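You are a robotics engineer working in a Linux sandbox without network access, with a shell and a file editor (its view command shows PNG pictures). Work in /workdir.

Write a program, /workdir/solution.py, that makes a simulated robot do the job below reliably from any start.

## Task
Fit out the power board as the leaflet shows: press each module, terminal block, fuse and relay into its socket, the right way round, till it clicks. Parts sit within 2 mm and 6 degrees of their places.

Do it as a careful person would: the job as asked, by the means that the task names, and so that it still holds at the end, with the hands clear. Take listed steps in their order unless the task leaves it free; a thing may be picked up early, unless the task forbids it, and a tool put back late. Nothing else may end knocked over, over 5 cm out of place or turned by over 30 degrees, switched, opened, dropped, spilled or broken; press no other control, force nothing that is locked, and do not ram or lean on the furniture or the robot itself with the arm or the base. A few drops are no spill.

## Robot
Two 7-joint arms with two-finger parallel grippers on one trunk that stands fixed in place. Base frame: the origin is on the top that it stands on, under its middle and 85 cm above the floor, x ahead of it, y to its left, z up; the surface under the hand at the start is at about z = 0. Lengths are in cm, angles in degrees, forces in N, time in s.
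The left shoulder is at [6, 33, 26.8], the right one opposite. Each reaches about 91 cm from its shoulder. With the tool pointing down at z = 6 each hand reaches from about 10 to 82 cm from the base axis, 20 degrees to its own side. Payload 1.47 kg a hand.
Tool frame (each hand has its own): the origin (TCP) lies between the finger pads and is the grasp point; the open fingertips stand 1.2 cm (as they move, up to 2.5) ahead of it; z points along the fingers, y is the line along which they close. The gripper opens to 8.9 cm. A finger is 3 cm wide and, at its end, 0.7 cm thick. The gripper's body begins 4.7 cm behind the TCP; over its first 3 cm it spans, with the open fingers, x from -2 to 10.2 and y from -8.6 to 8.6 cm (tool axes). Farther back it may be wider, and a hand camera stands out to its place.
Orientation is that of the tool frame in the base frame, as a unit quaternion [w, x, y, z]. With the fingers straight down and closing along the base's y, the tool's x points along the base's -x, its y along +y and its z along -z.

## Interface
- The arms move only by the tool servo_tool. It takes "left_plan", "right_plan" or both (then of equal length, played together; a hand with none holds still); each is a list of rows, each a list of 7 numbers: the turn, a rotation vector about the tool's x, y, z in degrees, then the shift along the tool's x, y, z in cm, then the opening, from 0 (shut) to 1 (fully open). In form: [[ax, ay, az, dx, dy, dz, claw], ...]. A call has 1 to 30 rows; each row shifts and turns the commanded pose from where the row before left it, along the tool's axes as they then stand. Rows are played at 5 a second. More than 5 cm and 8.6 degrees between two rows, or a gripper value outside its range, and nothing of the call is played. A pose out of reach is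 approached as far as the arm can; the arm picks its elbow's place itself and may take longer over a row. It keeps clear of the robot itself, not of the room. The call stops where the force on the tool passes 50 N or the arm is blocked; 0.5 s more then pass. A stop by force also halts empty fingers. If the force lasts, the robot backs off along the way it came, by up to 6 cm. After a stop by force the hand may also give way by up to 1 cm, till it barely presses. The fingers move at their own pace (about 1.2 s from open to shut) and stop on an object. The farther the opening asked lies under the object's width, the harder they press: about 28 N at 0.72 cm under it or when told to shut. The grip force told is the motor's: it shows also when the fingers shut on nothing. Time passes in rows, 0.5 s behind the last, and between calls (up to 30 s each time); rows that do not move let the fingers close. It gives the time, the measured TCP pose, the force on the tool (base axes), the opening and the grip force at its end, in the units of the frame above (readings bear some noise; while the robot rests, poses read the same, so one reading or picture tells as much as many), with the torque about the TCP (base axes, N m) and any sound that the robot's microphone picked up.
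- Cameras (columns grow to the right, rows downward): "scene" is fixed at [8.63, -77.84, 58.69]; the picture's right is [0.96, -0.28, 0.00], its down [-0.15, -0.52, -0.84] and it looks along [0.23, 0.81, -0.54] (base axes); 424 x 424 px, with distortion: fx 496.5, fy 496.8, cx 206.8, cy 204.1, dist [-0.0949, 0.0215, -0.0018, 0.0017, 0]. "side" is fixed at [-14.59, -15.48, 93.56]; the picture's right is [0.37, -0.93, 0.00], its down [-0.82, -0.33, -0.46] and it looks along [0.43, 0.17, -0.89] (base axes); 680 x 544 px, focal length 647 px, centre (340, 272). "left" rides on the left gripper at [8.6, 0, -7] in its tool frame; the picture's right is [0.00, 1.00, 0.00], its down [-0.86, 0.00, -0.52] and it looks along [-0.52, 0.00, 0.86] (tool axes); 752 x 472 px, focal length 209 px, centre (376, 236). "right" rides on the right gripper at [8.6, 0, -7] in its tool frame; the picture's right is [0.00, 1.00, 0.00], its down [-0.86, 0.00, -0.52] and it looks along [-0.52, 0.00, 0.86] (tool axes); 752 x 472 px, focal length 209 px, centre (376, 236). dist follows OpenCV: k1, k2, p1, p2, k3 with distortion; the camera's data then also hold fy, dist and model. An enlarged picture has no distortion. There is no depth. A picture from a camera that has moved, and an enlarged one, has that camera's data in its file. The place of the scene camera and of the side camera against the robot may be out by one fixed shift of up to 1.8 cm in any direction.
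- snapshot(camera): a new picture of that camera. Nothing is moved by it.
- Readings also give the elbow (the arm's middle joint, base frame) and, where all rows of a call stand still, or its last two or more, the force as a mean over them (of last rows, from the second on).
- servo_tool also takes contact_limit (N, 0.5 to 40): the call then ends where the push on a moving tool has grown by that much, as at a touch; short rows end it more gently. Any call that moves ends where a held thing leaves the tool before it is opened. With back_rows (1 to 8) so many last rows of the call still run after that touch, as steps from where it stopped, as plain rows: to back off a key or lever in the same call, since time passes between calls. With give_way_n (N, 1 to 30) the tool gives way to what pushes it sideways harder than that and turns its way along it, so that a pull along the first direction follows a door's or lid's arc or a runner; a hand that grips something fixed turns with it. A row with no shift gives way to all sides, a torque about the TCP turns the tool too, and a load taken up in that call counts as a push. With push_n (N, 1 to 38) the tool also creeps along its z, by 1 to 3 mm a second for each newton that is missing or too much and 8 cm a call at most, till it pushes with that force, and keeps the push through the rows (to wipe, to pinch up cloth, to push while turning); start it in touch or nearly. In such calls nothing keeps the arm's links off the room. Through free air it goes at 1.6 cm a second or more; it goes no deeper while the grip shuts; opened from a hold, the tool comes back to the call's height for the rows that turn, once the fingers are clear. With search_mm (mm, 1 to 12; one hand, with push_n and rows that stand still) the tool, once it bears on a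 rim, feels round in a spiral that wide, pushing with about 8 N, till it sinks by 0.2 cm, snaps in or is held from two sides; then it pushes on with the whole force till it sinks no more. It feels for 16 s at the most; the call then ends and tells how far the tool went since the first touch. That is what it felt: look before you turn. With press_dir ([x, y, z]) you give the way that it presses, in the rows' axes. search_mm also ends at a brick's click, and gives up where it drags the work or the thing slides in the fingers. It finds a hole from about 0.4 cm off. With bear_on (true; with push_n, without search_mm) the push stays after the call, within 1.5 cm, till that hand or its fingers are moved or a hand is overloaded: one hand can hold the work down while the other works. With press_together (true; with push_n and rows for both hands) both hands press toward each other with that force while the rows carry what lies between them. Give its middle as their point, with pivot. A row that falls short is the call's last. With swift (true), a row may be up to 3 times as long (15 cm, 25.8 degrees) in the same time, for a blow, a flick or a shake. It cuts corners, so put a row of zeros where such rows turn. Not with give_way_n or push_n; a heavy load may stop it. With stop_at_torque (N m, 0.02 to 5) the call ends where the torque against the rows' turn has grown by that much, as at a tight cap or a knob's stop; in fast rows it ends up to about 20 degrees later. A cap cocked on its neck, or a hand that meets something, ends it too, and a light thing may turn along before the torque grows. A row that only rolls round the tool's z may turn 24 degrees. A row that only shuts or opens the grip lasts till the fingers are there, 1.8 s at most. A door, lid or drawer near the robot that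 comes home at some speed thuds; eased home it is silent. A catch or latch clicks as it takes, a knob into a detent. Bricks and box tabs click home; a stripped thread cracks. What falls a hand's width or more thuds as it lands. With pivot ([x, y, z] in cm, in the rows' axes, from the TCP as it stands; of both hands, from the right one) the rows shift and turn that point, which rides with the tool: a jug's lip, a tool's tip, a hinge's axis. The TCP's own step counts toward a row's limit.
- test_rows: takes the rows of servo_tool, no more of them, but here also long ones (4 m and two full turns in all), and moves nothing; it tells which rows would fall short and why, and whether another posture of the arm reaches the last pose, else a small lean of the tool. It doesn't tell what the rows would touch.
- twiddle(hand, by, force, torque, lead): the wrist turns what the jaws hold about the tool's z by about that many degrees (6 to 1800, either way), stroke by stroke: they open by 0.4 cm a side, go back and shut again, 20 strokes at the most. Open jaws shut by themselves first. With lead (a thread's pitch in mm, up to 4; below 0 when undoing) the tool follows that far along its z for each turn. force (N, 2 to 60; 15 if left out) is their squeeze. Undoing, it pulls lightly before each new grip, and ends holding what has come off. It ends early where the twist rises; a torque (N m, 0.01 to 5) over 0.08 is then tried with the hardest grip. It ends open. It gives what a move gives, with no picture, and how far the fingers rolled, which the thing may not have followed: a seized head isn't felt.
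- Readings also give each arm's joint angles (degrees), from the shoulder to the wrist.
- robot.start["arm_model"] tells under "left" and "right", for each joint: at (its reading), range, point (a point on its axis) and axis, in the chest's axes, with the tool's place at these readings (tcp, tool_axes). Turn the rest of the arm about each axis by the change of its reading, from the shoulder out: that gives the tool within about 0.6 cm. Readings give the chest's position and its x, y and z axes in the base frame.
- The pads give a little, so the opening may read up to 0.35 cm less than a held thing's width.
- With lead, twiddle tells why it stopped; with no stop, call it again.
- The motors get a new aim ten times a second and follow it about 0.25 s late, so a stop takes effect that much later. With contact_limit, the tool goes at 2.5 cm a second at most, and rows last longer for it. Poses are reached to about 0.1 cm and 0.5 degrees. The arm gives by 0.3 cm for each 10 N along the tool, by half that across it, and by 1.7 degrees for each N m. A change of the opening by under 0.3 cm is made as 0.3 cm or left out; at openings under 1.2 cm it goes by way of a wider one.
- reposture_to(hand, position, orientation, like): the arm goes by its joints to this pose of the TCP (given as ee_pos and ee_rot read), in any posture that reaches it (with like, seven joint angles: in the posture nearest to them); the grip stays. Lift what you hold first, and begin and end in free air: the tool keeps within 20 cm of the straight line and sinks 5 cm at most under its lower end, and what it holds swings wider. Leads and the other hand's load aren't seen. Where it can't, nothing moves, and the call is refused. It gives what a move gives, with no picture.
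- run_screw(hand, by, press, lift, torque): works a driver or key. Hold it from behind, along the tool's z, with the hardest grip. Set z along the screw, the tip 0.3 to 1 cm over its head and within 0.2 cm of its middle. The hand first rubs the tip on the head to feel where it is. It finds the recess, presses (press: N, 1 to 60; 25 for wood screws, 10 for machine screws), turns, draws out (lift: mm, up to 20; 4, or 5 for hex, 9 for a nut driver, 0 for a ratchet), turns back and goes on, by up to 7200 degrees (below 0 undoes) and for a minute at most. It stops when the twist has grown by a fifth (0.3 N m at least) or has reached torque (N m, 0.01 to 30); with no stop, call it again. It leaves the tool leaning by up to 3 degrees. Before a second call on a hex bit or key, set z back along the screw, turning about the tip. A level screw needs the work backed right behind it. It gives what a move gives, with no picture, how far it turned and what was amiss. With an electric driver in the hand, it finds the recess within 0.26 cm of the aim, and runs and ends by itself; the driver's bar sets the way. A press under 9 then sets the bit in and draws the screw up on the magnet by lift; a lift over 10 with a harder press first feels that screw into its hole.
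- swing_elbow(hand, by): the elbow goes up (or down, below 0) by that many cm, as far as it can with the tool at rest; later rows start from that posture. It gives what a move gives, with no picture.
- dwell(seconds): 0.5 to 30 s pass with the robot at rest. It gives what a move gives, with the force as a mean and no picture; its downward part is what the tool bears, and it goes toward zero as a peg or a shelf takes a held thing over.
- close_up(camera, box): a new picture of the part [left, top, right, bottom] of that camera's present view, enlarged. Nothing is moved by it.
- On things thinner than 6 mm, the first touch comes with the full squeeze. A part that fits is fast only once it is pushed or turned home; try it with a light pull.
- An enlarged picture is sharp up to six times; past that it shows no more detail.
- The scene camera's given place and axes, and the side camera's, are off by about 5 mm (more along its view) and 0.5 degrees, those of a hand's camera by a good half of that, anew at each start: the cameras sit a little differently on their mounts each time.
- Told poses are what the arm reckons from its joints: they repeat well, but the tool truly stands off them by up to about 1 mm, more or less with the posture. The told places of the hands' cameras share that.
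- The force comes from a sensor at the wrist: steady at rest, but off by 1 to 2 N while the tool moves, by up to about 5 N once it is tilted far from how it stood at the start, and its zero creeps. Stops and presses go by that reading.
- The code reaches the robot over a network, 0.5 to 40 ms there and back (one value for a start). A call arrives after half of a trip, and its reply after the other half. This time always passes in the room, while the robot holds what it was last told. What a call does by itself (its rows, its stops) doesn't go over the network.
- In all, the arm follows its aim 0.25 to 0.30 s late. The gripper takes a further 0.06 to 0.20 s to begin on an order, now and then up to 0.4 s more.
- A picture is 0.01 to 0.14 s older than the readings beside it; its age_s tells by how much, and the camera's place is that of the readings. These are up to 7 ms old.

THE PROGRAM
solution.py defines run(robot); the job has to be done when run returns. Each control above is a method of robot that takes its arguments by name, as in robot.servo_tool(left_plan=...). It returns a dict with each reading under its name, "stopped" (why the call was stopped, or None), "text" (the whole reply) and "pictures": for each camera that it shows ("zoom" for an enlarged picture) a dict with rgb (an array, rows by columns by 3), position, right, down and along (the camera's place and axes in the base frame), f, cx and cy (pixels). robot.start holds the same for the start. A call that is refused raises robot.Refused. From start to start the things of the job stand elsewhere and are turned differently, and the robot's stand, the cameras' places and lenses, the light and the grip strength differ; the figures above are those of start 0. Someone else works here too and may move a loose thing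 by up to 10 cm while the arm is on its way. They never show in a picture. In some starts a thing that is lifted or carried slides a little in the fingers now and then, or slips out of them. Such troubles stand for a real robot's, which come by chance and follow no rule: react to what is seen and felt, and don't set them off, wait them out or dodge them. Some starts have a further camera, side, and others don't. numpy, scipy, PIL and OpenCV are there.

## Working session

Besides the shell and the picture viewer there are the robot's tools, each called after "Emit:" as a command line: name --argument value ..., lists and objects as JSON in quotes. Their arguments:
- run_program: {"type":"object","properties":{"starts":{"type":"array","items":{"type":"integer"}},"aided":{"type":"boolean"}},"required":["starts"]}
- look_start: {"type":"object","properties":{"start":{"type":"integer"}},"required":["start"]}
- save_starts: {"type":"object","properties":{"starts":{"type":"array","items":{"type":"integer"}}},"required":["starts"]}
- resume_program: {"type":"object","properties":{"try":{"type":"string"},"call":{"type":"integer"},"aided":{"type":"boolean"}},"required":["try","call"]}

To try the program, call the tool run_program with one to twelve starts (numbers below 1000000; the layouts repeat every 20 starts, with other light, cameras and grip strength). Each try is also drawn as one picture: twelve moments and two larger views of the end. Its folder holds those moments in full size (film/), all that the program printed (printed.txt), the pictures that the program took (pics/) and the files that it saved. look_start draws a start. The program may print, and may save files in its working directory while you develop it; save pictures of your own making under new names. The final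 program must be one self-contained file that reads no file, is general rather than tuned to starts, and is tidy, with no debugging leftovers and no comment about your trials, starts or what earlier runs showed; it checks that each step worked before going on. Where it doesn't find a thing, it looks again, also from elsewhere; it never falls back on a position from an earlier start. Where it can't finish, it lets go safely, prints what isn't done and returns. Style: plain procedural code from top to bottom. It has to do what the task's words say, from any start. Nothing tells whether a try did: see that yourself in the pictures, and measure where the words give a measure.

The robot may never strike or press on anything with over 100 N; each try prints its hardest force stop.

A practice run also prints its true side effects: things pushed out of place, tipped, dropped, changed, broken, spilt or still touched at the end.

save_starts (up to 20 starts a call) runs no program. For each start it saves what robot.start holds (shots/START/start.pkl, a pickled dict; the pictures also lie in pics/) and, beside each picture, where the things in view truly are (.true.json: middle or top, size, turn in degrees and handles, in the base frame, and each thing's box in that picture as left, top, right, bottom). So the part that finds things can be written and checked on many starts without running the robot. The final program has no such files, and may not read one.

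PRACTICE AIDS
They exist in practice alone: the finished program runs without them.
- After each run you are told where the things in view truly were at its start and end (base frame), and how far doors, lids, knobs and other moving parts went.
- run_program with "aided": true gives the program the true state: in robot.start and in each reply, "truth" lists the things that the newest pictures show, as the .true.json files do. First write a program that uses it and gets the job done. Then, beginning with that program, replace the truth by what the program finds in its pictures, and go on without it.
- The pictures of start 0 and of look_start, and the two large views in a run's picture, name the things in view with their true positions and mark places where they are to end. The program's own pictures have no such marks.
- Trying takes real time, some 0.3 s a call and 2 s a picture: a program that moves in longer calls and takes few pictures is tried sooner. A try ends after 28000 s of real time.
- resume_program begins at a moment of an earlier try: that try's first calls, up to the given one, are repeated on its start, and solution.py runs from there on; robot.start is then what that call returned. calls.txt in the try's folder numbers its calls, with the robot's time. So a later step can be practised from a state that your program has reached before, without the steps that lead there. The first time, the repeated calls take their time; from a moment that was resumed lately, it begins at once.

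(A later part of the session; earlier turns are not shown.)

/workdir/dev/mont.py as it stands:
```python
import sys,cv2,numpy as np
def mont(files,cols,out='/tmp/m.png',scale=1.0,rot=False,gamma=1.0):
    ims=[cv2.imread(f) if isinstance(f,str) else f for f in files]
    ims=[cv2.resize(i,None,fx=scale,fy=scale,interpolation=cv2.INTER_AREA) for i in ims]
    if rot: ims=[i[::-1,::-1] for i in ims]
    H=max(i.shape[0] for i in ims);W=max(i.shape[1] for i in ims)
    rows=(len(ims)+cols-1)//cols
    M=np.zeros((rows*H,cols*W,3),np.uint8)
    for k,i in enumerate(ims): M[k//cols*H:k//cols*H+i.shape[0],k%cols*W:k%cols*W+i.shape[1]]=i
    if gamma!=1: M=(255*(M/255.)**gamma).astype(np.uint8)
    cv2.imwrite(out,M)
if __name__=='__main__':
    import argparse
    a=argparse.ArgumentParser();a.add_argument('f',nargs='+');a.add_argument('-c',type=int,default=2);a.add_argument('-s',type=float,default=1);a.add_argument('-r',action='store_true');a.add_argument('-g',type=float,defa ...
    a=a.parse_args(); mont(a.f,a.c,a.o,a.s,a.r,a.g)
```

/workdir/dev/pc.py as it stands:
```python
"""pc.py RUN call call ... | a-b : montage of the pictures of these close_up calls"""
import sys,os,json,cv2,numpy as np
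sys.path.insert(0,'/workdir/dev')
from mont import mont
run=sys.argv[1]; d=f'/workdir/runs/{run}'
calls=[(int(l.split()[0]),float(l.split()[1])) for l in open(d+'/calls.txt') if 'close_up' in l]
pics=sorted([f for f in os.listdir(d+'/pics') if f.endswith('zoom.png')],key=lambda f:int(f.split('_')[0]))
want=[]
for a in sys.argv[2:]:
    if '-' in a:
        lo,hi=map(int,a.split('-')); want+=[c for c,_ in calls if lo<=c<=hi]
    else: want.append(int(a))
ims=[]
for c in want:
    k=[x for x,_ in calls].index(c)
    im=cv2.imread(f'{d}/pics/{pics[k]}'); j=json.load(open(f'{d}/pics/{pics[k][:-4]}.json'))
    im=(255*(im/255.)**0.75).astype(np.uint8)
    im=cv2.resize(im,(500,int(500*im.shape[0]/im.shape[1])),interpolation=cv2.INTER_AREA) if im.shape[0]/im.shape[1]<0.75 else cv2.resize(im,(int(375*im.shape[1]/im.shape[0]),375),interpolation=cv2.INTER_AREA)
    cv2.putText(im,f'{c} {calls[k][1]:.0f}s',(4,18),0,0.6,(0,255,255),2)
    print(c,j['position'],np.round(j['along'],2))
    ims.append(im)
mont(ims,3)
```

```bash
cd /workdir && python3 dev/pc.py 037_start203 292 299 307 312 331 422 429 439 443 | head -20; cat src/j_plan.py
```

```text
292 [8.8, -20.25, 15.96] [-0.06 -0.01 -1.  ]
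299 [12.29, -18.78, 21.34] [-0.06 -0.01 -1.  ]
307 [26.08, -38.03, 10.66] [-0.22  0.95  0.21]
312 [22.87, -33.75, 10.44] [-0.24  0.95  0.22]
331 [19.31, -6.06, 35.11] [ 0.52 -0.   -0.86]
422 [30.68, 13.68, 12.13] [-0.49  0.16 -0.86]
# ---------------------------------------- choosing grips

LEANS = (0, 3, -3, 8, -8, 15, -15, 25, -25, 35, -35, 45, -45)


def reach_along(origins, direction, solids):
    """How far parallel rays get among the solids, which count as sharp boxes or, with no core, as balls."""
    axes, half = solids[:, :9].reshape(-1, 3, 3), solids[:, 12:15] + solids[:, 15:]
    local = (origins @ axes.transpose(1, 0, 2).reshape(3, -1)).reshape(len(origins), -1, 3)
    local -= np.einsum("nj,njk->nk", solids[:, 9:12], axes)
    slope = direction @ axes
    slope = np.where(abs(slope) < 1e-9, 1e-9, slope)
    a, b = (-half - local) / slope, (half - local) / slope
    near, far = np.minimum(a, b).max(-1), np.maximum(a, b).min(-1)
    for k in np.flatnonzero(~solids[:, 12:15].any(1)):
        middle = -local[:, k] @ slope[k]
        squared = solids[k, 15] ** 2 - (local[:, k] ** 2).sum(1) + middle ** 2
        half_chord = np.sign(squared) * np.sqrt(abs(squared))
        near[:, k], far[:, k] = middle - half_chord, middle + half_chord
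    return np.where((near <= far) & (far > 0), near, np.inf).min(1)


def grips_along(handle, frame, obstacles, play):
    """The best grips on a handle with the tool turned as frame, each as deep as the obstacles allow."""
    low, high = np.array(handle.low), np.array(handle.high)
    closing = abs(frame[:3, 1]) > 0.5
    width = (high - low)[closing][0]
    spans = [[0.0] if shut else np.linspace(-0.5, 0.5, 17)[1::2] * size for shut, size in zip(closing, high - low)]
    face = np.array(list(itertools.product(*spans))) @ frame[:3, :3]
    frame = pose(frame[:3, :3], (low + high) / 2)
    xs = np.arange(-90, 91) * 0.05

    def room(lanes, half_width):
        starts = np.array(list(itertools.product(xs, np.outer([1, -1], width / 2 + lanes).ravel(), [-6.0])))
        depths = reach_along(carry(frame, starts), frame[:3, 2], obstacles).reshape(len(xs), -1).min(1) - 6
        return minimum_filter1d(depths, 2 * half_width + 1)

    limit = np.minimum(room(np.linspace(0.05, play + 0.82, 6), 32),
                       room(np.linspace(play + 1, play + 1.5, 3), 20) + 0.55)
    tips = np.minimum(limit, min(face[:, 2].max() + 0.5, face[:, 2].min() + 2.0))
    inside = np.minimum(tips[:, None] - 0.1 - face[:, 2], 1.5 - abs(face[:, 0] - xs[:, None]))
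    hold = np.clip(inside / 0.4, 0, 1).mean(1) * np.prod((high - low)[~closing])
    firmness = hold / (hold + 0.12) - 0.01 * abs(xs) - 0.05 * (play < 0.5)
    best = [k for k in np.argsort(-firmness) if firmness[k] > 0.07]
    best = best[:1] + [k for k in best if abs(k - best[0]) > 10][:1]
    return [Record(pose=frame @ shift(xs[k], 0, tips[k] - fingertip(width)), width=width,
                   opening=max(width + 2 * play, 1.3), firmness=firmness[k]) for k in best]


def close_to(point, solids):
    """The solids that matter to fingers at a point."""
    return solids[[gaps(np.array([[*point, 0]]), solid[None], 9)[0] < 7 for solid in solids]]


def grips_on(kind, toward, obstacles, leans):
    """Grips that come from about the direction toward; all in the part's frame."""
    obstacles, found = close_to(kind.middle, np.concatenate([obstacles, kind.solids])), []
    for (axis, handle), lean in itertools.product(kind.handles, leans):
        closing = np.eye(3)[axis]
        if abs(toward @ closing) < 0.7:
            ahead = unit(toward - toward @ closing * closing)
            frame = pose(np.array([np.cross(closing, ahead), closing, ahead]).T) @ turn(y=lean)
            for play in (0.6, 0.25):
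                found += grips_along(handle, frame, obstacles, play)
    found += [Record(**{**vars(grip), "pose": grip.pose @ turn(z=180)}) for grip in found]
    return sorted(found, key=lambda grip: -grip.firmness + 0.1 * (1 - grip.pose[:3, 2] @ toward))


def others_than(cell, thing):
    """The other loose parts. Of what looks like parts, only as many count as are still to be fitted."""
    others = []
    for paint in PAINTS:
        likely = sorted((other for other in cell.loose if other.kind.paint == paint),
                        key=lambda other: -rank(cell, other))
        count = sum(wanted(cell, kind) for kind in KINDS if kind.paint == paint)
        others += [other for other in likely[:count]
                   if other is not thing and rank(cell, other) > 0.7 * other.kind.sure]
    return others


def solids_around(cell, thing):
    """Everything on the bench but thing."""
    loose = [placed(other.pose, other.kind.solids) for other in others_than(cell, thing)]
    return np.concatenate([fixed_solids(cell)] + loose)


def finger_obstacles(cell, thing):
    """What the fingers have to keep out of around a loose part, in the part's frame."""
    solids = np.concatenate([solids_around(cell, thing), cell.berth])
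    return placed(inverse(thing.pose), close_to(middle_of(thing), solids))


def backed_off(T):
    """The place on the tool's line of approach where it is clear of all that lies on the bench."""
    return T @ shift(z=-7.5 / max(-T[2, 2], 0.6))


def cost_at(cell, arm, T, opening, solids):
    """How awkward it is for an arm to bring its hand in to T, and the posture that it does it in."""
    shape, limits = hand_shape(round(opening, 1)), np.concatenate([solids, cell.stand, arm.other.at_rest])
    postures = postures_for(arm, T)
    postures = postures[awkwardness(arm, postures) < 9]
    if not len(postures) or not len(postures_for(arm, backed_off(T))):
        return np.inf, None
    room = min(gaps(moved(T @ shift(z=-back), shape.body), limits).min() for back in (0, 4, 8))
    berth = min(gaps(moved(T, shape.tips), cell.berth).min(), gaps(moved(T, shape.body), cell.berth).min() - 0.4)
    if room < 0.4 or berth < -0.15 or gaps(moved(T, shape.tips), cell.stand).min() < 0.3:
        return np.inf, None
    clearance = arm_gaps(arm, postures, limits)
    costs = awkwardness(arm, postures) + np.where(clearance > TRAVEL_GAP, 0.6 * (4 - clearance), np.inf)
    failures = sum(who is arm and np.all(np.less(apart(T, where), (3, 20))) for who, where in cell.failed)
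    return costs.min() + 1.5 * max(0, 2 - room) + 4 * max(0, 0.5 - berth) + 6 * failures, postures[costs.argmin()]


def seats_of(cell, part):
    """The poses in which a part sits right: a fuse goes in either way round."""
    return [cell.board @ part.seat @ turn(z=yaw) for yaw in ((0, 180) if part.kind.either_way else (0,))]


def cost_of_fitting(cell, arm, part, grip):
    """How awkward it is for an arm to put a part in with this grip."""
    return min(cost_at(cell, arm, seat @ grip.pose, grip.opening, fixed_solids(cell))[0]
               for seat in seats_of(cell, part))


def socket_solids(cell, part):
    """What the fingers meet around a part's socket, in the part's frame."""
    return placed(inverse(cell.board @ part.seat @ shift(z=part.kind.overlap - 0.1)), fixed_solids(cell))


def tried_before(cell, T):
    """How often fingers have set out for just this place in vain, whichever hand it was and whichever way round."""
    return sum(np.linalg.norm(T[:3, 3] - where[:3, 3]) < 0.7 and abs((T * where)[:3, 1:3].sum(0)).min() > 0.97
               for _, where in cell.failed)


def pickups(cell, thing, grips, count):
    """The handiest ways for either arm to take these grips on a loose part, the best first."""
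    solids, found = solids_around(cell, thing), []
    for grip in sorted(grips[:900], key=lambda grip: tried_before(cell, thing.pose @ grip.pose)):
        T = thing.pose @ grip.pose
        if len(found) < count and T[2, 2] < -0.6:
            for arm in cell.arms:
                cost, posture = cost_at(cell, arm, T, grip.opening, solids)
                if cost < np.inf:
                    cost += 4 * (1 + T[2, 2]) - 30 * grip.firmness + 8 * tried_before(cell, T)
                    found.append(Record(arm=arm, grip=grip, posture=posture, cost=cost, taking=None))
    return sorted(found, key=lambda pickup: pickup.cost)


def plan_direct(cell, part, thing):
    """One hand takes the part so that it can also put it in."""
    obstacles = np.concatenate([finger_obstacles(cell, thing), socket_solids(cell, part)])
    grips = grips_on(part.kind, np.array([0, 0, -1.0]), obstacles, (0, 10, -10, 20, -20, 30, -30))
    for grip in grips:
        grip.firmness -= 1.5 * (1 + grip.pose[2, 2])
    firm = sorted([grip for grip in grips if grip.firmness > 0.25], key=lambda grip: -grip.firmness)
    options = pickups(cell, thing, firm, 16)
    for option in options:
        option.cost += cost_of_fitting(cell, option.arm, part, option.grip)
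    return min((option for option in options if option.cost < np.inf), key=lambda option: option.cost, default=None)


def taking_grips(cell, part):
    """The grips with which the second hand takes a part over."""
    below = solids_of([block(9, 9, (-9, part.kind.cut))])
    grips = grips_on(part.kind, np.array([0, 0, -1.0]), np.concatenate([socket_solids(cell, part), below]), (0,))
    return [grip for grip in grips if grip.firmness > max(0.4, grips[0].firmness - 0.2)
            and abs(grip.pose[:2, 3]).max() < 0.1 and grip.opening > grip.width + 1]


def finger_space(grip, margin):
    """The room that the fingers need to come in to a grip and to close, in the part's frame."""
    tip, blocks = max(fingertip(grip.width), fingertip(grip.opening)) + margin, []
    for side, (half, thick, back) in itertools.product((1, -1), ((1.6, 0.72, 0), (0.9, 1.4, 0.65))):
        blocks.append(block(half + margin, (side * grip.width / 2, side * (grip.opening / 2 + thick + margin)),
                            (tip - 9, tip - back)))
    return solids_of(blocks, grip.pose)


def plan_meeting(cell, giver, giving, taking):
    """Where the part is to be held so that both arms get at it, and their postures there."""
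    taker, arms, grips = giver.other, (giver, giver.other), (giving, taking)
    shapes = [hand_shape(round(grip.opening, 1)) for grip in grips]
    between = [gaps(moved(grips[k].pose, shapes[k].body), placed(grips[1 - k].pose, shapes[1 - k].solids)).min()
               for k in (0, 1)]
    if min(between) < 0.4:
        return None
    across = unit(taking.pose[:3, 2] - giving.pose[:3, 2]) * giver.side
    up = -taking.pose[:3, 2] - giving.pose[:3, 2] + [1e-3, 2e-3, 0]
    up = unit(up - up @ across * across)
    level = pose(np.array([np.cross(across, up), across, up]))
    solids, options = surroundings(cell, giver, False), []
    for _ in range(450):
        place = cell.random.uniform((18, -22, 8), (40, 22, 26))
        yaw, tilt = cell.random.uniform(-50, 50), cell.random.uniform(-1, 1, 2) * (30, 45)
        T = shift(*place) @ turn(z=yaw) @ turn(*tilt) @ level
        if min(gaps(moved(T @ grip.pose, shape.coarse), solids).min() for grip, shape in zip(grips, shapes)) > 2:
            costs = [awkwardness(arm, postures_for(arm, T @ grip.pose @ shift(z=-3))).min(initial=99)
                     for arm, grip in zip(arms, grips)]
            options.append((sum(costs) + 0.4 * place[2] + 1.5 * on_board(cell, place), T))
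    for cost, T in sorted(options, key=lambda option: option[0])[:8]:
        first, _ = free_postures(giver, T @ giving.pose, solids, np.zeros(7))
        if len(first):
            first = first[awkwardness(giver, first).argmin()]
            both = np.concatenate([solids, arm_solids(giver, first, giving.opening)])
            second = [free_postures(taker, T @ taking.pose @ shift(z=-back), both, np.zeros(7))[0] for back in (0, 7)]
            if cost < 27 and all(map(len, second)):
                return Record(pose=T, cost=cost, postures=(first, second[0][awkwardness(taker, second[0]).argmin()]))
    return None


def plan_handover(cell, part, thing, least_firmness):
    """One hand takes the part by its lower half, and the other takes it from there the right way up."""
    around, down, options = finger_obstacles(cell, thing), -thing.pose[2, :3], []
    for taking in taking_grips(cell, part):
        grips = grips_on(part.kind, down, np.concatenate([around, finger_space(taking, 0.07)]), LEANS)
        for option in pickups(cell, thing, [grip for grip in grips if grip.firmness > least_firmness], 12):
            spread = np.degrees(np.arccos(np.clip(option.grip.pose[:3, 2] @ taking.pose[:3, 2], -1, 1)))
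            option.cost += cost_of_fitting(cell, option.arm.other, part, taking)
            option.cost += 0.08 * max(0, spread - 100) - 15 * taking.firmness
            option.taking = taking
            options.append(option)
    planned = []
    for option in sorted(options, key=lambda option: option.cost)[:14]:
        if option.cost < np.inf and len(planned) < 4:
            option.meeting = plan_meeting(cell, option.arm, option.grip, option.taking)
            planned += [option] if option.meeting else []
    return min(planned, key=lambda option: option.cost + option.meeting.cost, default=None)


def room_about(cell, place, solids):
    """How far from a place there is room for the fingers: all round, with the bench level close by, and on average."""
    radii = np.arange(0.5, 10.1, 0.5)
    funnel = np.array([[(r * np.cos(a), r * np.sin(a), max(0.3, r - 4.7), 0) for a in np.arange(24) * np.pi / 12]
                       for r in radii]) + [*place, 0]
    level = abs(ground(cell, funnel[..., :3].reshape(-1, 3)) - place[2]).reshape(len(radii), -1) < 0.05
    free = gaps(funnel, solids) > 0.25
    all_round = np.cumprod(free.all(1) & (level.all(1) | (radii > 3))).sum()
    return 0.5 * all_round, 0.5 * np.cumprod(free[radii <= 4], 0).sum(0).mean()


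def free_spots(cell, near):
    """Level places on the bench with room for the fingers all round; the roomiest and those close to near first."""
    solids, spots = np.concatenate([solids_around(cell, None), cell.stand]), []
    places = carry(cell.site, [(x, y, 0) for x in np.arange(-14, 5.0) for y in np.arange(-34, 35.0)])
    places[:, 2] = ground(cell, places)
    elsewhere = np.linalg.norm((places - near)[:, :2], axis=1) > 4
    for place in places[(places[:, 0] > 17) & ~on_board(cell, places, 2) & elsewhere]:
        room, _ = room_about(cell, place, solids)
        if room >= 3:
            headroom = gaps(np.array([[*place + [0, 0, 14], 0]]), solids, 11)[0]
            spots.append((np.linalg.norm(place[:2] - near[:2]) - 2.5 * headroom - 25 * np.sqrt(room), place))
    spaced = []
    for _, place in sorted(spots, key=lambda spot: spot[0]):
        spaced += [place] if all(np.linalg.norm(place - other) > 2.9 for other in spaced) else []
    return spaced


def bearing_of(thing):
    """The bearing of that axis of a part which is the nearest to level."""
    x, y = thing.pose[:2, abs(thing.pose[2, :3]).argmin()]
    return arctan(y, x)


def plan_pinch(cell, thing):
    """A way to lift a part that lies awkwardly: the fingers close level, if need be across its corners."""
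    kind, around, grips = thing.kind, finger_obstacles(cell, thing), []
    for yaw in bearing_of(thing) + np.arange(0, 180, 10):
        level = shift(*carry(thing.pose, kind.body)) @ turn(z=yaw)
        x, y, z = carry(inverse(level) @ thing.pose, kind.corners).T
        handle = block(0.45, (y.min(), y.max()), (z.min(), min(z.max(), 0.3)))
        askew = np.degrees(np.arccos(min(abs(level[:3, 1] @ thing.pose[:3, :3]).max(), 1)))
        for lean, play in itertools.product(LEANS, (0.6, 0.25)):
            for grip in grips_along(handle, DOWN @ turn(y=lean), placed(inverse(level) @ thing.pose, around), play):
                T, firmness = inverse(thing.pose) @ level @ grip.pose, grip.firmness - 0.006 * askew
                grips += [Record(pose=T @ turn(z=flip), width=grip.width, opening=grip.opening, firmness=firmness)
                          for flip in (0, 180) if grip.firmness > 0.2]
    return next(iter(pickups(cell, thing, sorted(grips, key=lambda grip: -grip.firmness), 16)), None)


def in_the_way(cell, thing):
    """The nearest of the fewest neighbours without which a part could be pinched, or None."""
    distances = [(np.linalg.norm(middle_of(other) - middle_of(thing)), other) for other in others_than(cell, thing)]
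    near = [other for distance, other in sorted(distances, key=lambda pair: pair[0])[:3] if distance < 12]
    for some in [some for count in (1, 2, 3) for some in itertools.combinations(near, count)]:
        rest = [other for other in cell.loose if all(other is not gone for gone in some)]
        if plan_pinch(Record(**{**vars(cell), "loose": rest}), thing):
            return some[0]
    return None


def ways_out(cell, thing):
    """Free ways along the bench that bring a part farther into the open, the best first.

    Each is a row of motions, in small steps from where the part lies. It goes straight, if need be after the part
    has been turned square to it and set a little aside.
    """
    solids, middle = np.concatenate([solids_around(cell, thing), cell.stand]), middle_of(thing)
    corners = carry(thing.pose, thing.kind.corners)
    points = np.c_[(corners[:, None] + corners).reshape(-1, 3) / 2 + [0, 0, 0.1], np.zeros(len(corners) ** 2)]
    least, floor = np.minimum(gaps(points, solids), 0.15) - 0.08, ground(cell, corners).min()

    def openness(motion):
        place = carry(motion, middle)
        place[2] = ground(cell, place[None])[0]
        above = np.array([[*place + [0, 0, height], 0] for height in (8, 14)])
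        headroom = gaps(above, np.concatenate([solids, cell.berth]), 8).sum()
        all_round, on_average = room_about(cell, place, solids)
        return 2 * np.sqrt(all_round) + 2 * on_average + 0.5 * headroom - 0.15 * np.linalg.norm((place - middle)[:2])

    def free_way(bearing, twist, aside):
        frame, turning = shift(*middle) @ turn(z=bearing), int(np.ceil(max(abs(twist) / 8, abs(aside) / 0.15)))
        steps = [shift(0, k * aside / turning) @ turn(z=k * twist / turning) for k in range(1, turning + 1)]
        steps += [shift(0.3 * k, aside) @ turn(z=twist) for k in range(1, 25)]
        motions = [frame @ step @ inverse(frame) for step in steps]
        free = itertools.takewhile(lambda T: (gaps(moved(T, points), solids) >= least).all(), motions[turning:])
        return motions[:turning], list(free)

    ways = []
    for bearing in arctan(cell.board[1, 0], cell.board[0, 0]) + np.arange(0, 360, 15):
        askew = (bearing - bearing_of(thing) + 45) % 90 - 45
        tries = [free_way(bearing, 0, 0)] + [free_way(bearing, askew, 0.15 * k) for k in (0, 1, -1, 2, -2, 3, -3)]
        turning, straight = max(tries, key=lambda way: len(way[1]) - 5 * bool(way[0]))
        for count in range(4, len(straight) + 1, 2):
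            if abs(ground(cell, carry(straight[count - 1], corners)) - floor).max() < 0.05:
                ways.append((openness(straight[count - 1]), bearing, turning + straight[:count]))
    best = {bearing: (value, way) for value, bearing, way in sorted(ways, key=lambda option: option[0])}
    return [way for value, way in sorted(best.values(), key=lambda option: -option[0])
            if value > openness(np.eye(4)) + 0.5]


def touches_on(cell, thing, way, solids):
    """Poses for fingertips on a part's top that stay clear of the solids along a way, the best first.

    Where there is no room for the shut fingers, there may be for one finger of the open hand.
    """
    own, body = placed(thing.pose, thing.kind.solids), carry(thing.pose, thing.kind.body)
    spots = np.array([body + [x, y, 3] for x, y in itertools.product(np.arange(-3, 4) * 0.2, repeat=2)])
    spots[:, 2] -= reach_along(spots, np.array([0, 0, -1.0]), own)
    spots = spots[spots[:, 2] > body[2]]
    firmness = 0.52 - 0.2 * np.linalg.norm((spots - body)[:, :2], axis=1) - 0.3 * (spots[:, 2].max() - spots[:, 2])
    hands = [(0.0, lean) for lean in (0, 20, -20, 35, -35, 50, -50)] + [(wide, 0) for wide in (2.0, 3.5, 5.0, 6.5)]
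    axes, grips = (inverse(way[-1]) @ cell.board)[:3, :3], []
    for yaw, (opening, lean) in itertools.product(range(0, 360, 15), hands):
        tips, touch = hand_shape(opening).tips, (1.5 * np.sign(lean), opening / 2 + 0.36 * (opening > 0))
        for k in np.argsort(-firmness):
            T = pose(axes, spots[k]) @ turn(z=yaw) @ DOWN @ turn(y=lean) @ shift(*touch, -fingertip(opening))
            clear = all(gaps(moved(motion @ T, tips), solids, 0.5).min() > 0.12 for motion in [np.eye(4)] + way[::-3])
            if clear and gaps(moved(T, tips), own).min() > -0.15:
                grips.append(Record(pose=inverse(thing.pose) @ T, width=opening, opening=opening,
                                    firmness=firmness[k] - 0.1 * (1 + T[2, 2]) - 0.01 * opening))
                break
    return sorted(grips, key=lambda grip: -grip.firmness)


def plan_drag(cell, thing):
    """A way to slide a part into the open with a fingertip pressed on its top."""
    solids = solids_around(cell, thing)
    for way in ways_out(cell, thing)[:6]:
        touches = touches_on(cell, thing, way, np.concatenate([solids, cell.stand, cell.berth]))
        for option in pickups(cell, thing, touches, 16):
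            end = way[-1] @ thing.pose @ option.grip.pose
            if cost_at(cell, option.arm, end, option.grip.opening, solids)[0] < np.inf:
                option.way = way
                return option
    return None

Traceback (most recent call last):
  File "/workdir/dev/pc.py", line 15, in <module>
    k=[x for x,_ in calls].index(c)
ValueError: 429 is not in list
```

View /tmp/m.png

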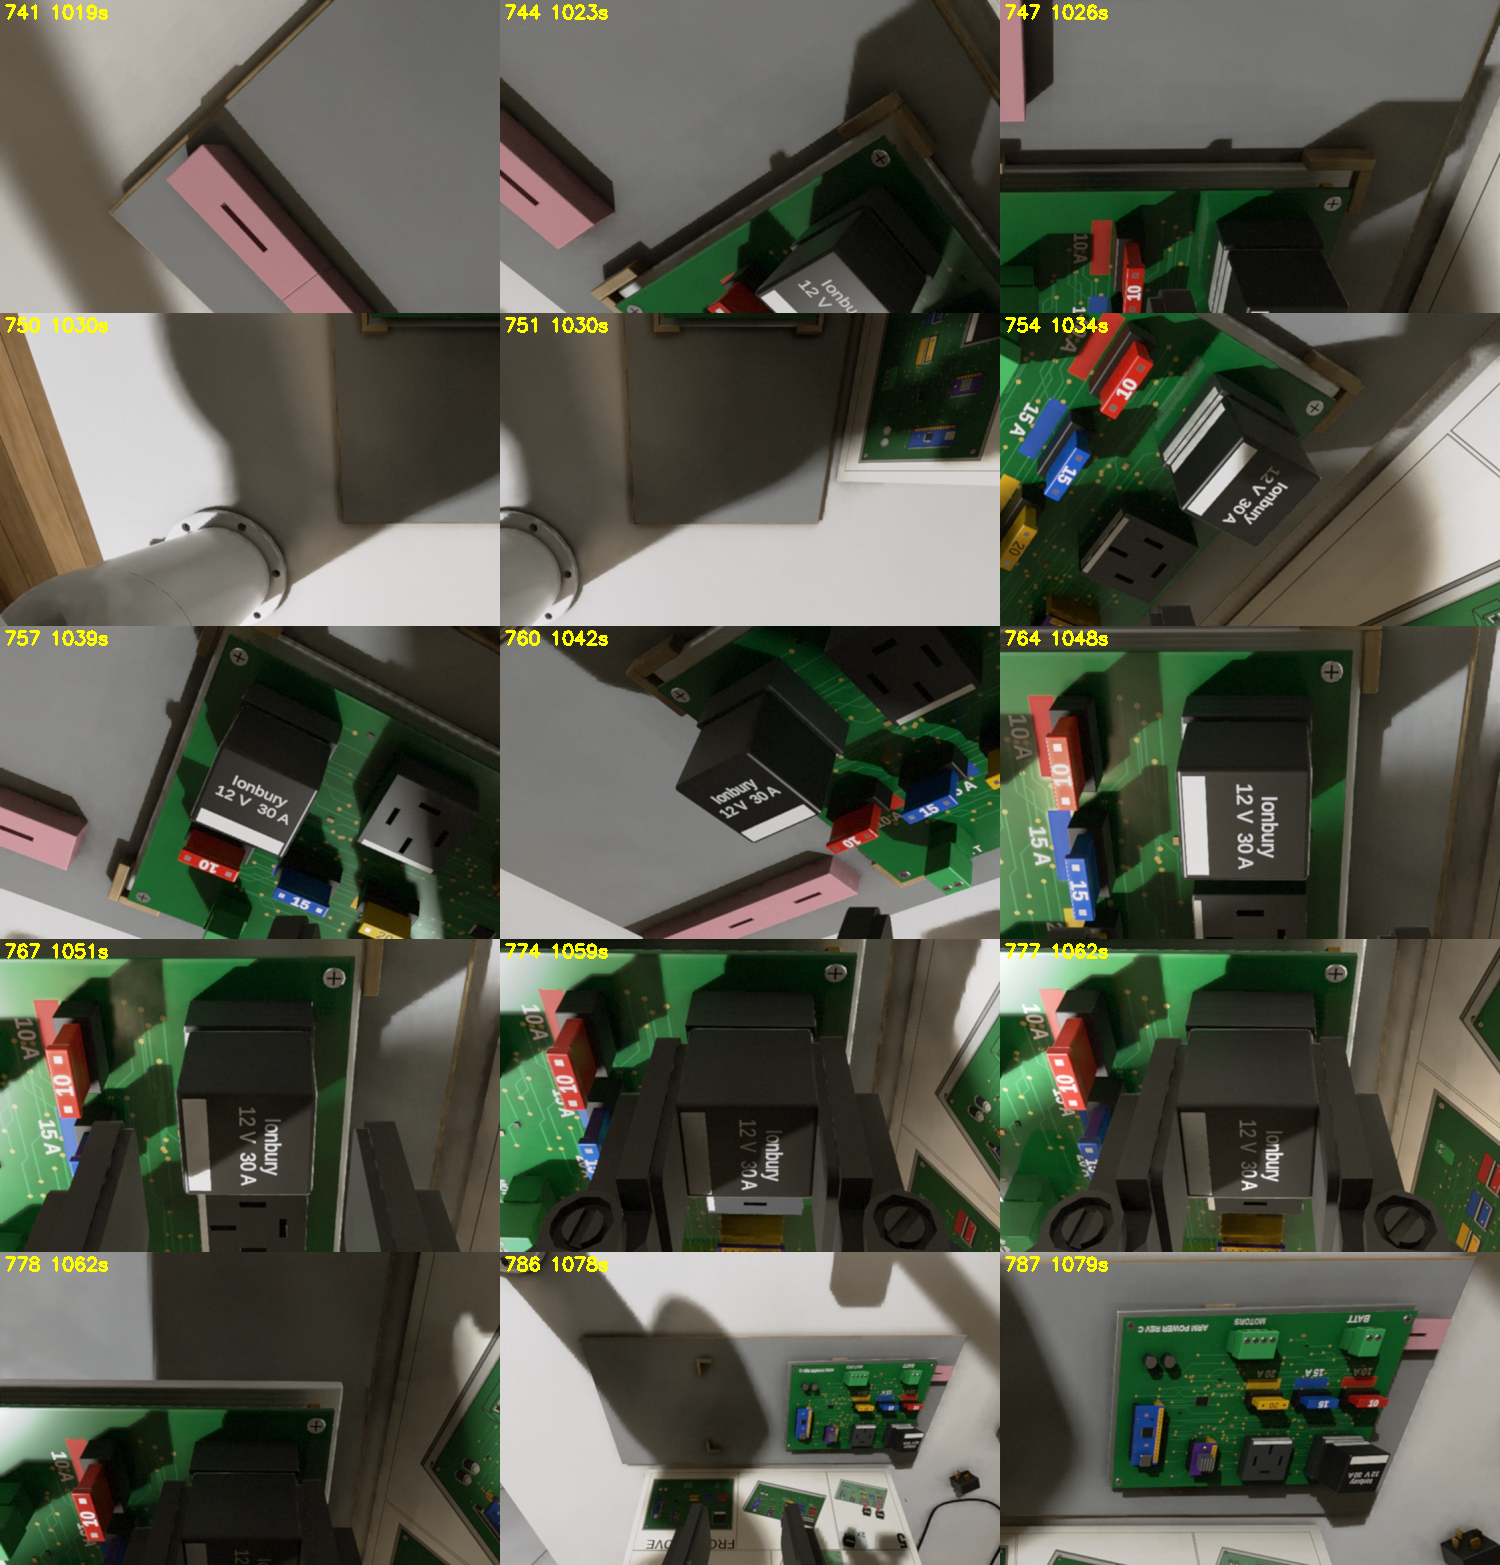

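```bash
cd /workdir && python3 - <<'E'
import re,glob,numpy as np
def F(l):
    m=re.search(r'F \[([^\]]*)\]',l); return np.array(list(map(float,m.group(1).split()))) if m else None
for pat in ('033','034','029','035','036'):
  out=[]
  for f in sorted(glob.glob(f'runs/{pat}_*/dev.txt')):
    L=[l for l in open(f) if l.startswith('#') and ' F [' in l]
    last=None
    for i,l in enumerate(L):
        w=l.split()[2]
        if w.startswith('close_in<pick_up'): last=F(l)
        elif w.startswith('pick_up<') and last is not None:
            d=F(l)-last; nxt=F(L[i+1])-last
            out.append((d[2],nxt[2],f.split('/')[1],l.split()[0])); last=None
  a=np.array([o[:2] for o in out])
  print(pat,len(a),a.mean(0).round(2),a.std(0).round(2),[(round(o[0],1),round(o[1],1),o[2][4:],o[3]) for o in sorted(out)[:6]])
E
cat dev/x_resume.py; cat dev/devrun.py | head -70
```

```text
033 115 [-0.24 -0.26] [0.23 0.3 ] [(np.float64(-0.8), np.float64(-0.6), 'start115', '#594'), (np.float64(-0.8), np.float64(-0.5), 'start111', '#1010'), (np.float64(-0.7), np.float64(-0.8), 'start121', '#631'), (np.float64(-0.7), np.float64(-0.2), 'start115', '#204'), (np.float64(-0.6), np.float64(-0.6), 'start112', '#677'), (np.float64(-0.6), np.float64(-1.1), 'start122', '#94')]
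034 46 [-0.15 -0.21] [0.58 0.24] [(np.float64(-2.1), np.float64(-0.3), 'start128', '#195'), (np.float64(-0.5), np.float64(-0.4), 'start128', '#639'), (np.float64(-0.5), np.float64(-0.5), 'start128', '#2212'), (np.float64(-0.5), np.float64(-0.1), 'start123', '#1550'), (np.float64(-0.4), np.float64(-0.4), 'start128', '#1619'), (np.float64(-0.4), np.float64(-0.1), 'start128', '#791')]
029 9 [-0.3  -0.11] [0.84 0.3 ] [(np.float64(-2.6), np.float64(-0.5), 'start101', '#796'), (np.float64(-0.3), np.float64(-0.4), 'start101', '#746'), (np.float64(-0.3), np.float64(-0.2), 'start101', '#826'), (np.float64(-0.1), np.float64(0.1), 'start101', '#624'), (np.float64(-0.1), np.float64(-0.5), 'start101', '#599'), (np.float64(0.0), np.float64(-0.1), 'start101', '#1008')]
035 2 [-0.45 -0.3 ] [0.15 0.3 ] [(np.float64(-0.6), np.float64(-0.6), 'start123', '#275'), (np.float64(-0.3), np.float64(0.0), 'start123', '#300')]
036 2 [-0.25 -0.35] [0.15 0.05] [(np.float64(-0.4), np.float64(-0.4), 'start116', '#94'), (np.float64(-0.1), np.float64(-0.3), 'start116', '#124')]
# dev only: resume in the middle of a job; sockets that already hold a part are taken from the truth
class Started:
    def __init__(s,real):
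        s.real=real; s.Refused=real.Refused; first=pickle.load(open('/workdir/shots/0/start.pkl','rb'))
        pics={c:real.snapshot(camera=c)['pictures'][c] for c in('left','right')}; r=real.dwell(seconds=1.0)
        s.start={**r,'pictures':pics,'arm_model':first['arm_model'],'chest position':first['chest position']}
    def __getattr__(s,n): return getattr(s.real,n)
_calibrate=calibrate
def calibrate(cell):
    for p in cell.parts[:DONE]: p.fitted=True
    _calibrate(cell)
_run2=run
def run(robot):
    _run2(Started(robot))
_fit2=fit_part
def fit_part(cell,part):
    if [p is part for p in cell.parts].index(True)<UPTO: _fit2(cell,part)
import traceback
def _wrap(name,after):
    f=globals()[name]
    def wrapped(*a,**k):
        t=time.process_time(); r=f(*a,**k); after(r,time.process_time()-t,*a,**k); return r
    globals()[name]=wrapped
def _plan(label):
    def after(r,dt,cell,*a):
        if r is None: note('PLAN',label,'none','%.1fs'%dt)
        elif hasattr(r,'grip'): note('PLAN',label,r.arm.name,gs(r.grip),'cost %.1f'%r.cost,(r.way[-1][:3,3],len(r.way)) if hasattr(r,'way') else '','%.1fs'%dt,*(('\n     taking',gs(r.taking),'meet',r.meeting.pose[:3,3],'%.1f'%r.meeting.cost) if r.taking else ()))
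        else: note('PLAN',label,r.arm.name,r.way,'%.1fs'%dt)
    return after
for _n in('plan_direct','plan_handover','plan_pinch','plan_drag'): _wrap(_n,_plan(_n))
_wrap('standing_in_socket',lambda r,dt,*a: note('   STANDING',None if r is None else (r[:3,3],turn_vector(r[:3,:3]))))
_wrap('board_nearby',lambda r,dt,cell,arm,part: note('   board_nearby v',len(LOG)-1,carry(r,part.seat[:3,3])-carry(cell.board,part.seat[:3,3]),turn_vector(r[:3,:3]@cell.board[:3,:3].T)))
_wrap('right_way_round',lambda r,dt,*a: r or note('   WRONG WAY'))
_wrap('try_socket',lambda r,dt,cell,arm,kind,seat,aside: note('   TRY aside',aside,'clicked',r,'height %.2f'%(inverse(seat)@held(cell,arm))[2,3],'home z %.2f'%(seat@inverse(arm.load.in_hand))[2,3]))
_wrap('calibrate',lambda r,dt,cell: note('BOARD',cell.board[:3,3],turn_vector(cell.board[:3,:3])))
_wrap('find_route',lambda r,dt,cell,arm,*a: (r is None or len(r)>1 or dt>1) and note('   route',arm.name,r and len(r),'%.1fs'%dt))
_fit=fit_part
def fit_part(cell,part):
    TAG[0]=part.kind.name; note('=====',part.kind.name,'t',cell.now['t'],'call',cell.robot.n); r=_fit(cell,part); note('===== RESULT',part.kind.name,part.fitted); save_log(); return r
_Setback=Setback
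class Setback(_Setback):
    def __init__(s,m): super().__init__(m); note('SETBACK',who(2),m)
_run=run
def run(robot):
    try: _run(robot)
    except Exception: note(traceback.format_exc()); print(traceback.format_exc()[-1200:])
    finally: save_log(); print('t',CELL[0].now['t'],'calls',CELL[0].robot.n)
```

```bash
cd /workdir && awk '$1>150 && $1<620' runs/037_start202/calls.txt | awk '{k=substr($4,1,2); if(k!="dw") printf "%s%s ", (k=="cl"?$1:""), (k=="cl"?"":substr(k,1,1))}' | cut -c1-2500
```

```text
151 s 154 s s s s s 161 r 164 165 s 168 169 s s s s s s s s s s s s s r 185 r 188 r r r r s r r r 198 s 201 s s s s s 208 r 211 212 s 215 216 s s s s s s s s s s s s s 231 s 234 235 s s s s s s s s s s s s s s r 252 r 255 s r r 260 s 263 s s s s s 270 r s r r r r 279 280 r 283 284 r r 288 r r r r r r 296 r r 300 r r r s r r 308 s 311 s s s s s s r s s s s r 325 r r 329 r 332 r r 336 s r 340 s 343 s s s s s s 351 s r r r r r r 360 362 364 s 367 s s s s s 374 r r r 379 380 s s s r 387 388 r 391 392 r 395 396 r 399 400 r 403 404 r r r r r r 412 413 r r 417 418 r 421 r 424 r r 428 r 431 r 434 435 r 438 r 441 r r 445 446 r r 450 451 r r 455 456 r r 460 461 r r 465 466 r r 470 r 473 r 476 r r 480 481 r 484 485 r 488 489 r 492 493 r r r 498 499 r r 503 504 r 507 r 510 r 513 514 r 517 518 r r r r 524 r 527 r 530 531 r r 535 536 r r 540 541 r r 545 546 r r 550 r 553 r r r r 559 560 r 563 r r 567 s r r r 573 s 576 s s s s s 583 r 586 587 s 590 591 s s s s s s s s s s s s s s r 608 r 611 r r r s r r r r 
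```

```bash
cd /workdir && python3 dev/pc.py 037_start202 379 388 391 392 395 396 421 428 431 438 470 473 507 550 563 | head -20
```

```text
379 [14.72, -7.31, 19.48] [ 0.53 -0.   -0.85]
388 [19.44, -5.89, 35.07] [ 0.52 -0.   -0.86]
391 [22.72, -28.8, 35.08] [ 0.39 -0.   -0.92]
392 [22.72, -28.8, 35.08] [ 0.39 -0.   -0.92]
395 [22.72, -23.96, 35.06] [ 0.39 -0.   -0.92]
396 [22.72, -23.96, 35.06] [ 0.39 -0.   -0.92]
421 [23.2, 3.81, 19.25] [ 0.52  0.01 -0.86]
428 [40.85, -6.59, 19.97] [-0.64  0.01 -0.77]
431 [29.44, 4.82, 20.02] [-0.52  0.01 -0.86]
438 [34.39, -1.6, 20.86] [ 0.26 -0.45 -0.86]
470 [33.38, -12.81, 20.48] [ 0.05 -0.09 -0.99]
473 [23.31, 4.33, 20.33] [ 0.45 -0.26 -0.86]
507 [23.29, 3.77, 19.55] [ 0.52  0.   -0.86]
550 [33.4, -12.71, 20.51] [ 0.05 -0.09 -1.  ]
563 [22.96, -6.91, 18.55] [ 0.52  0.   -0.86]
```

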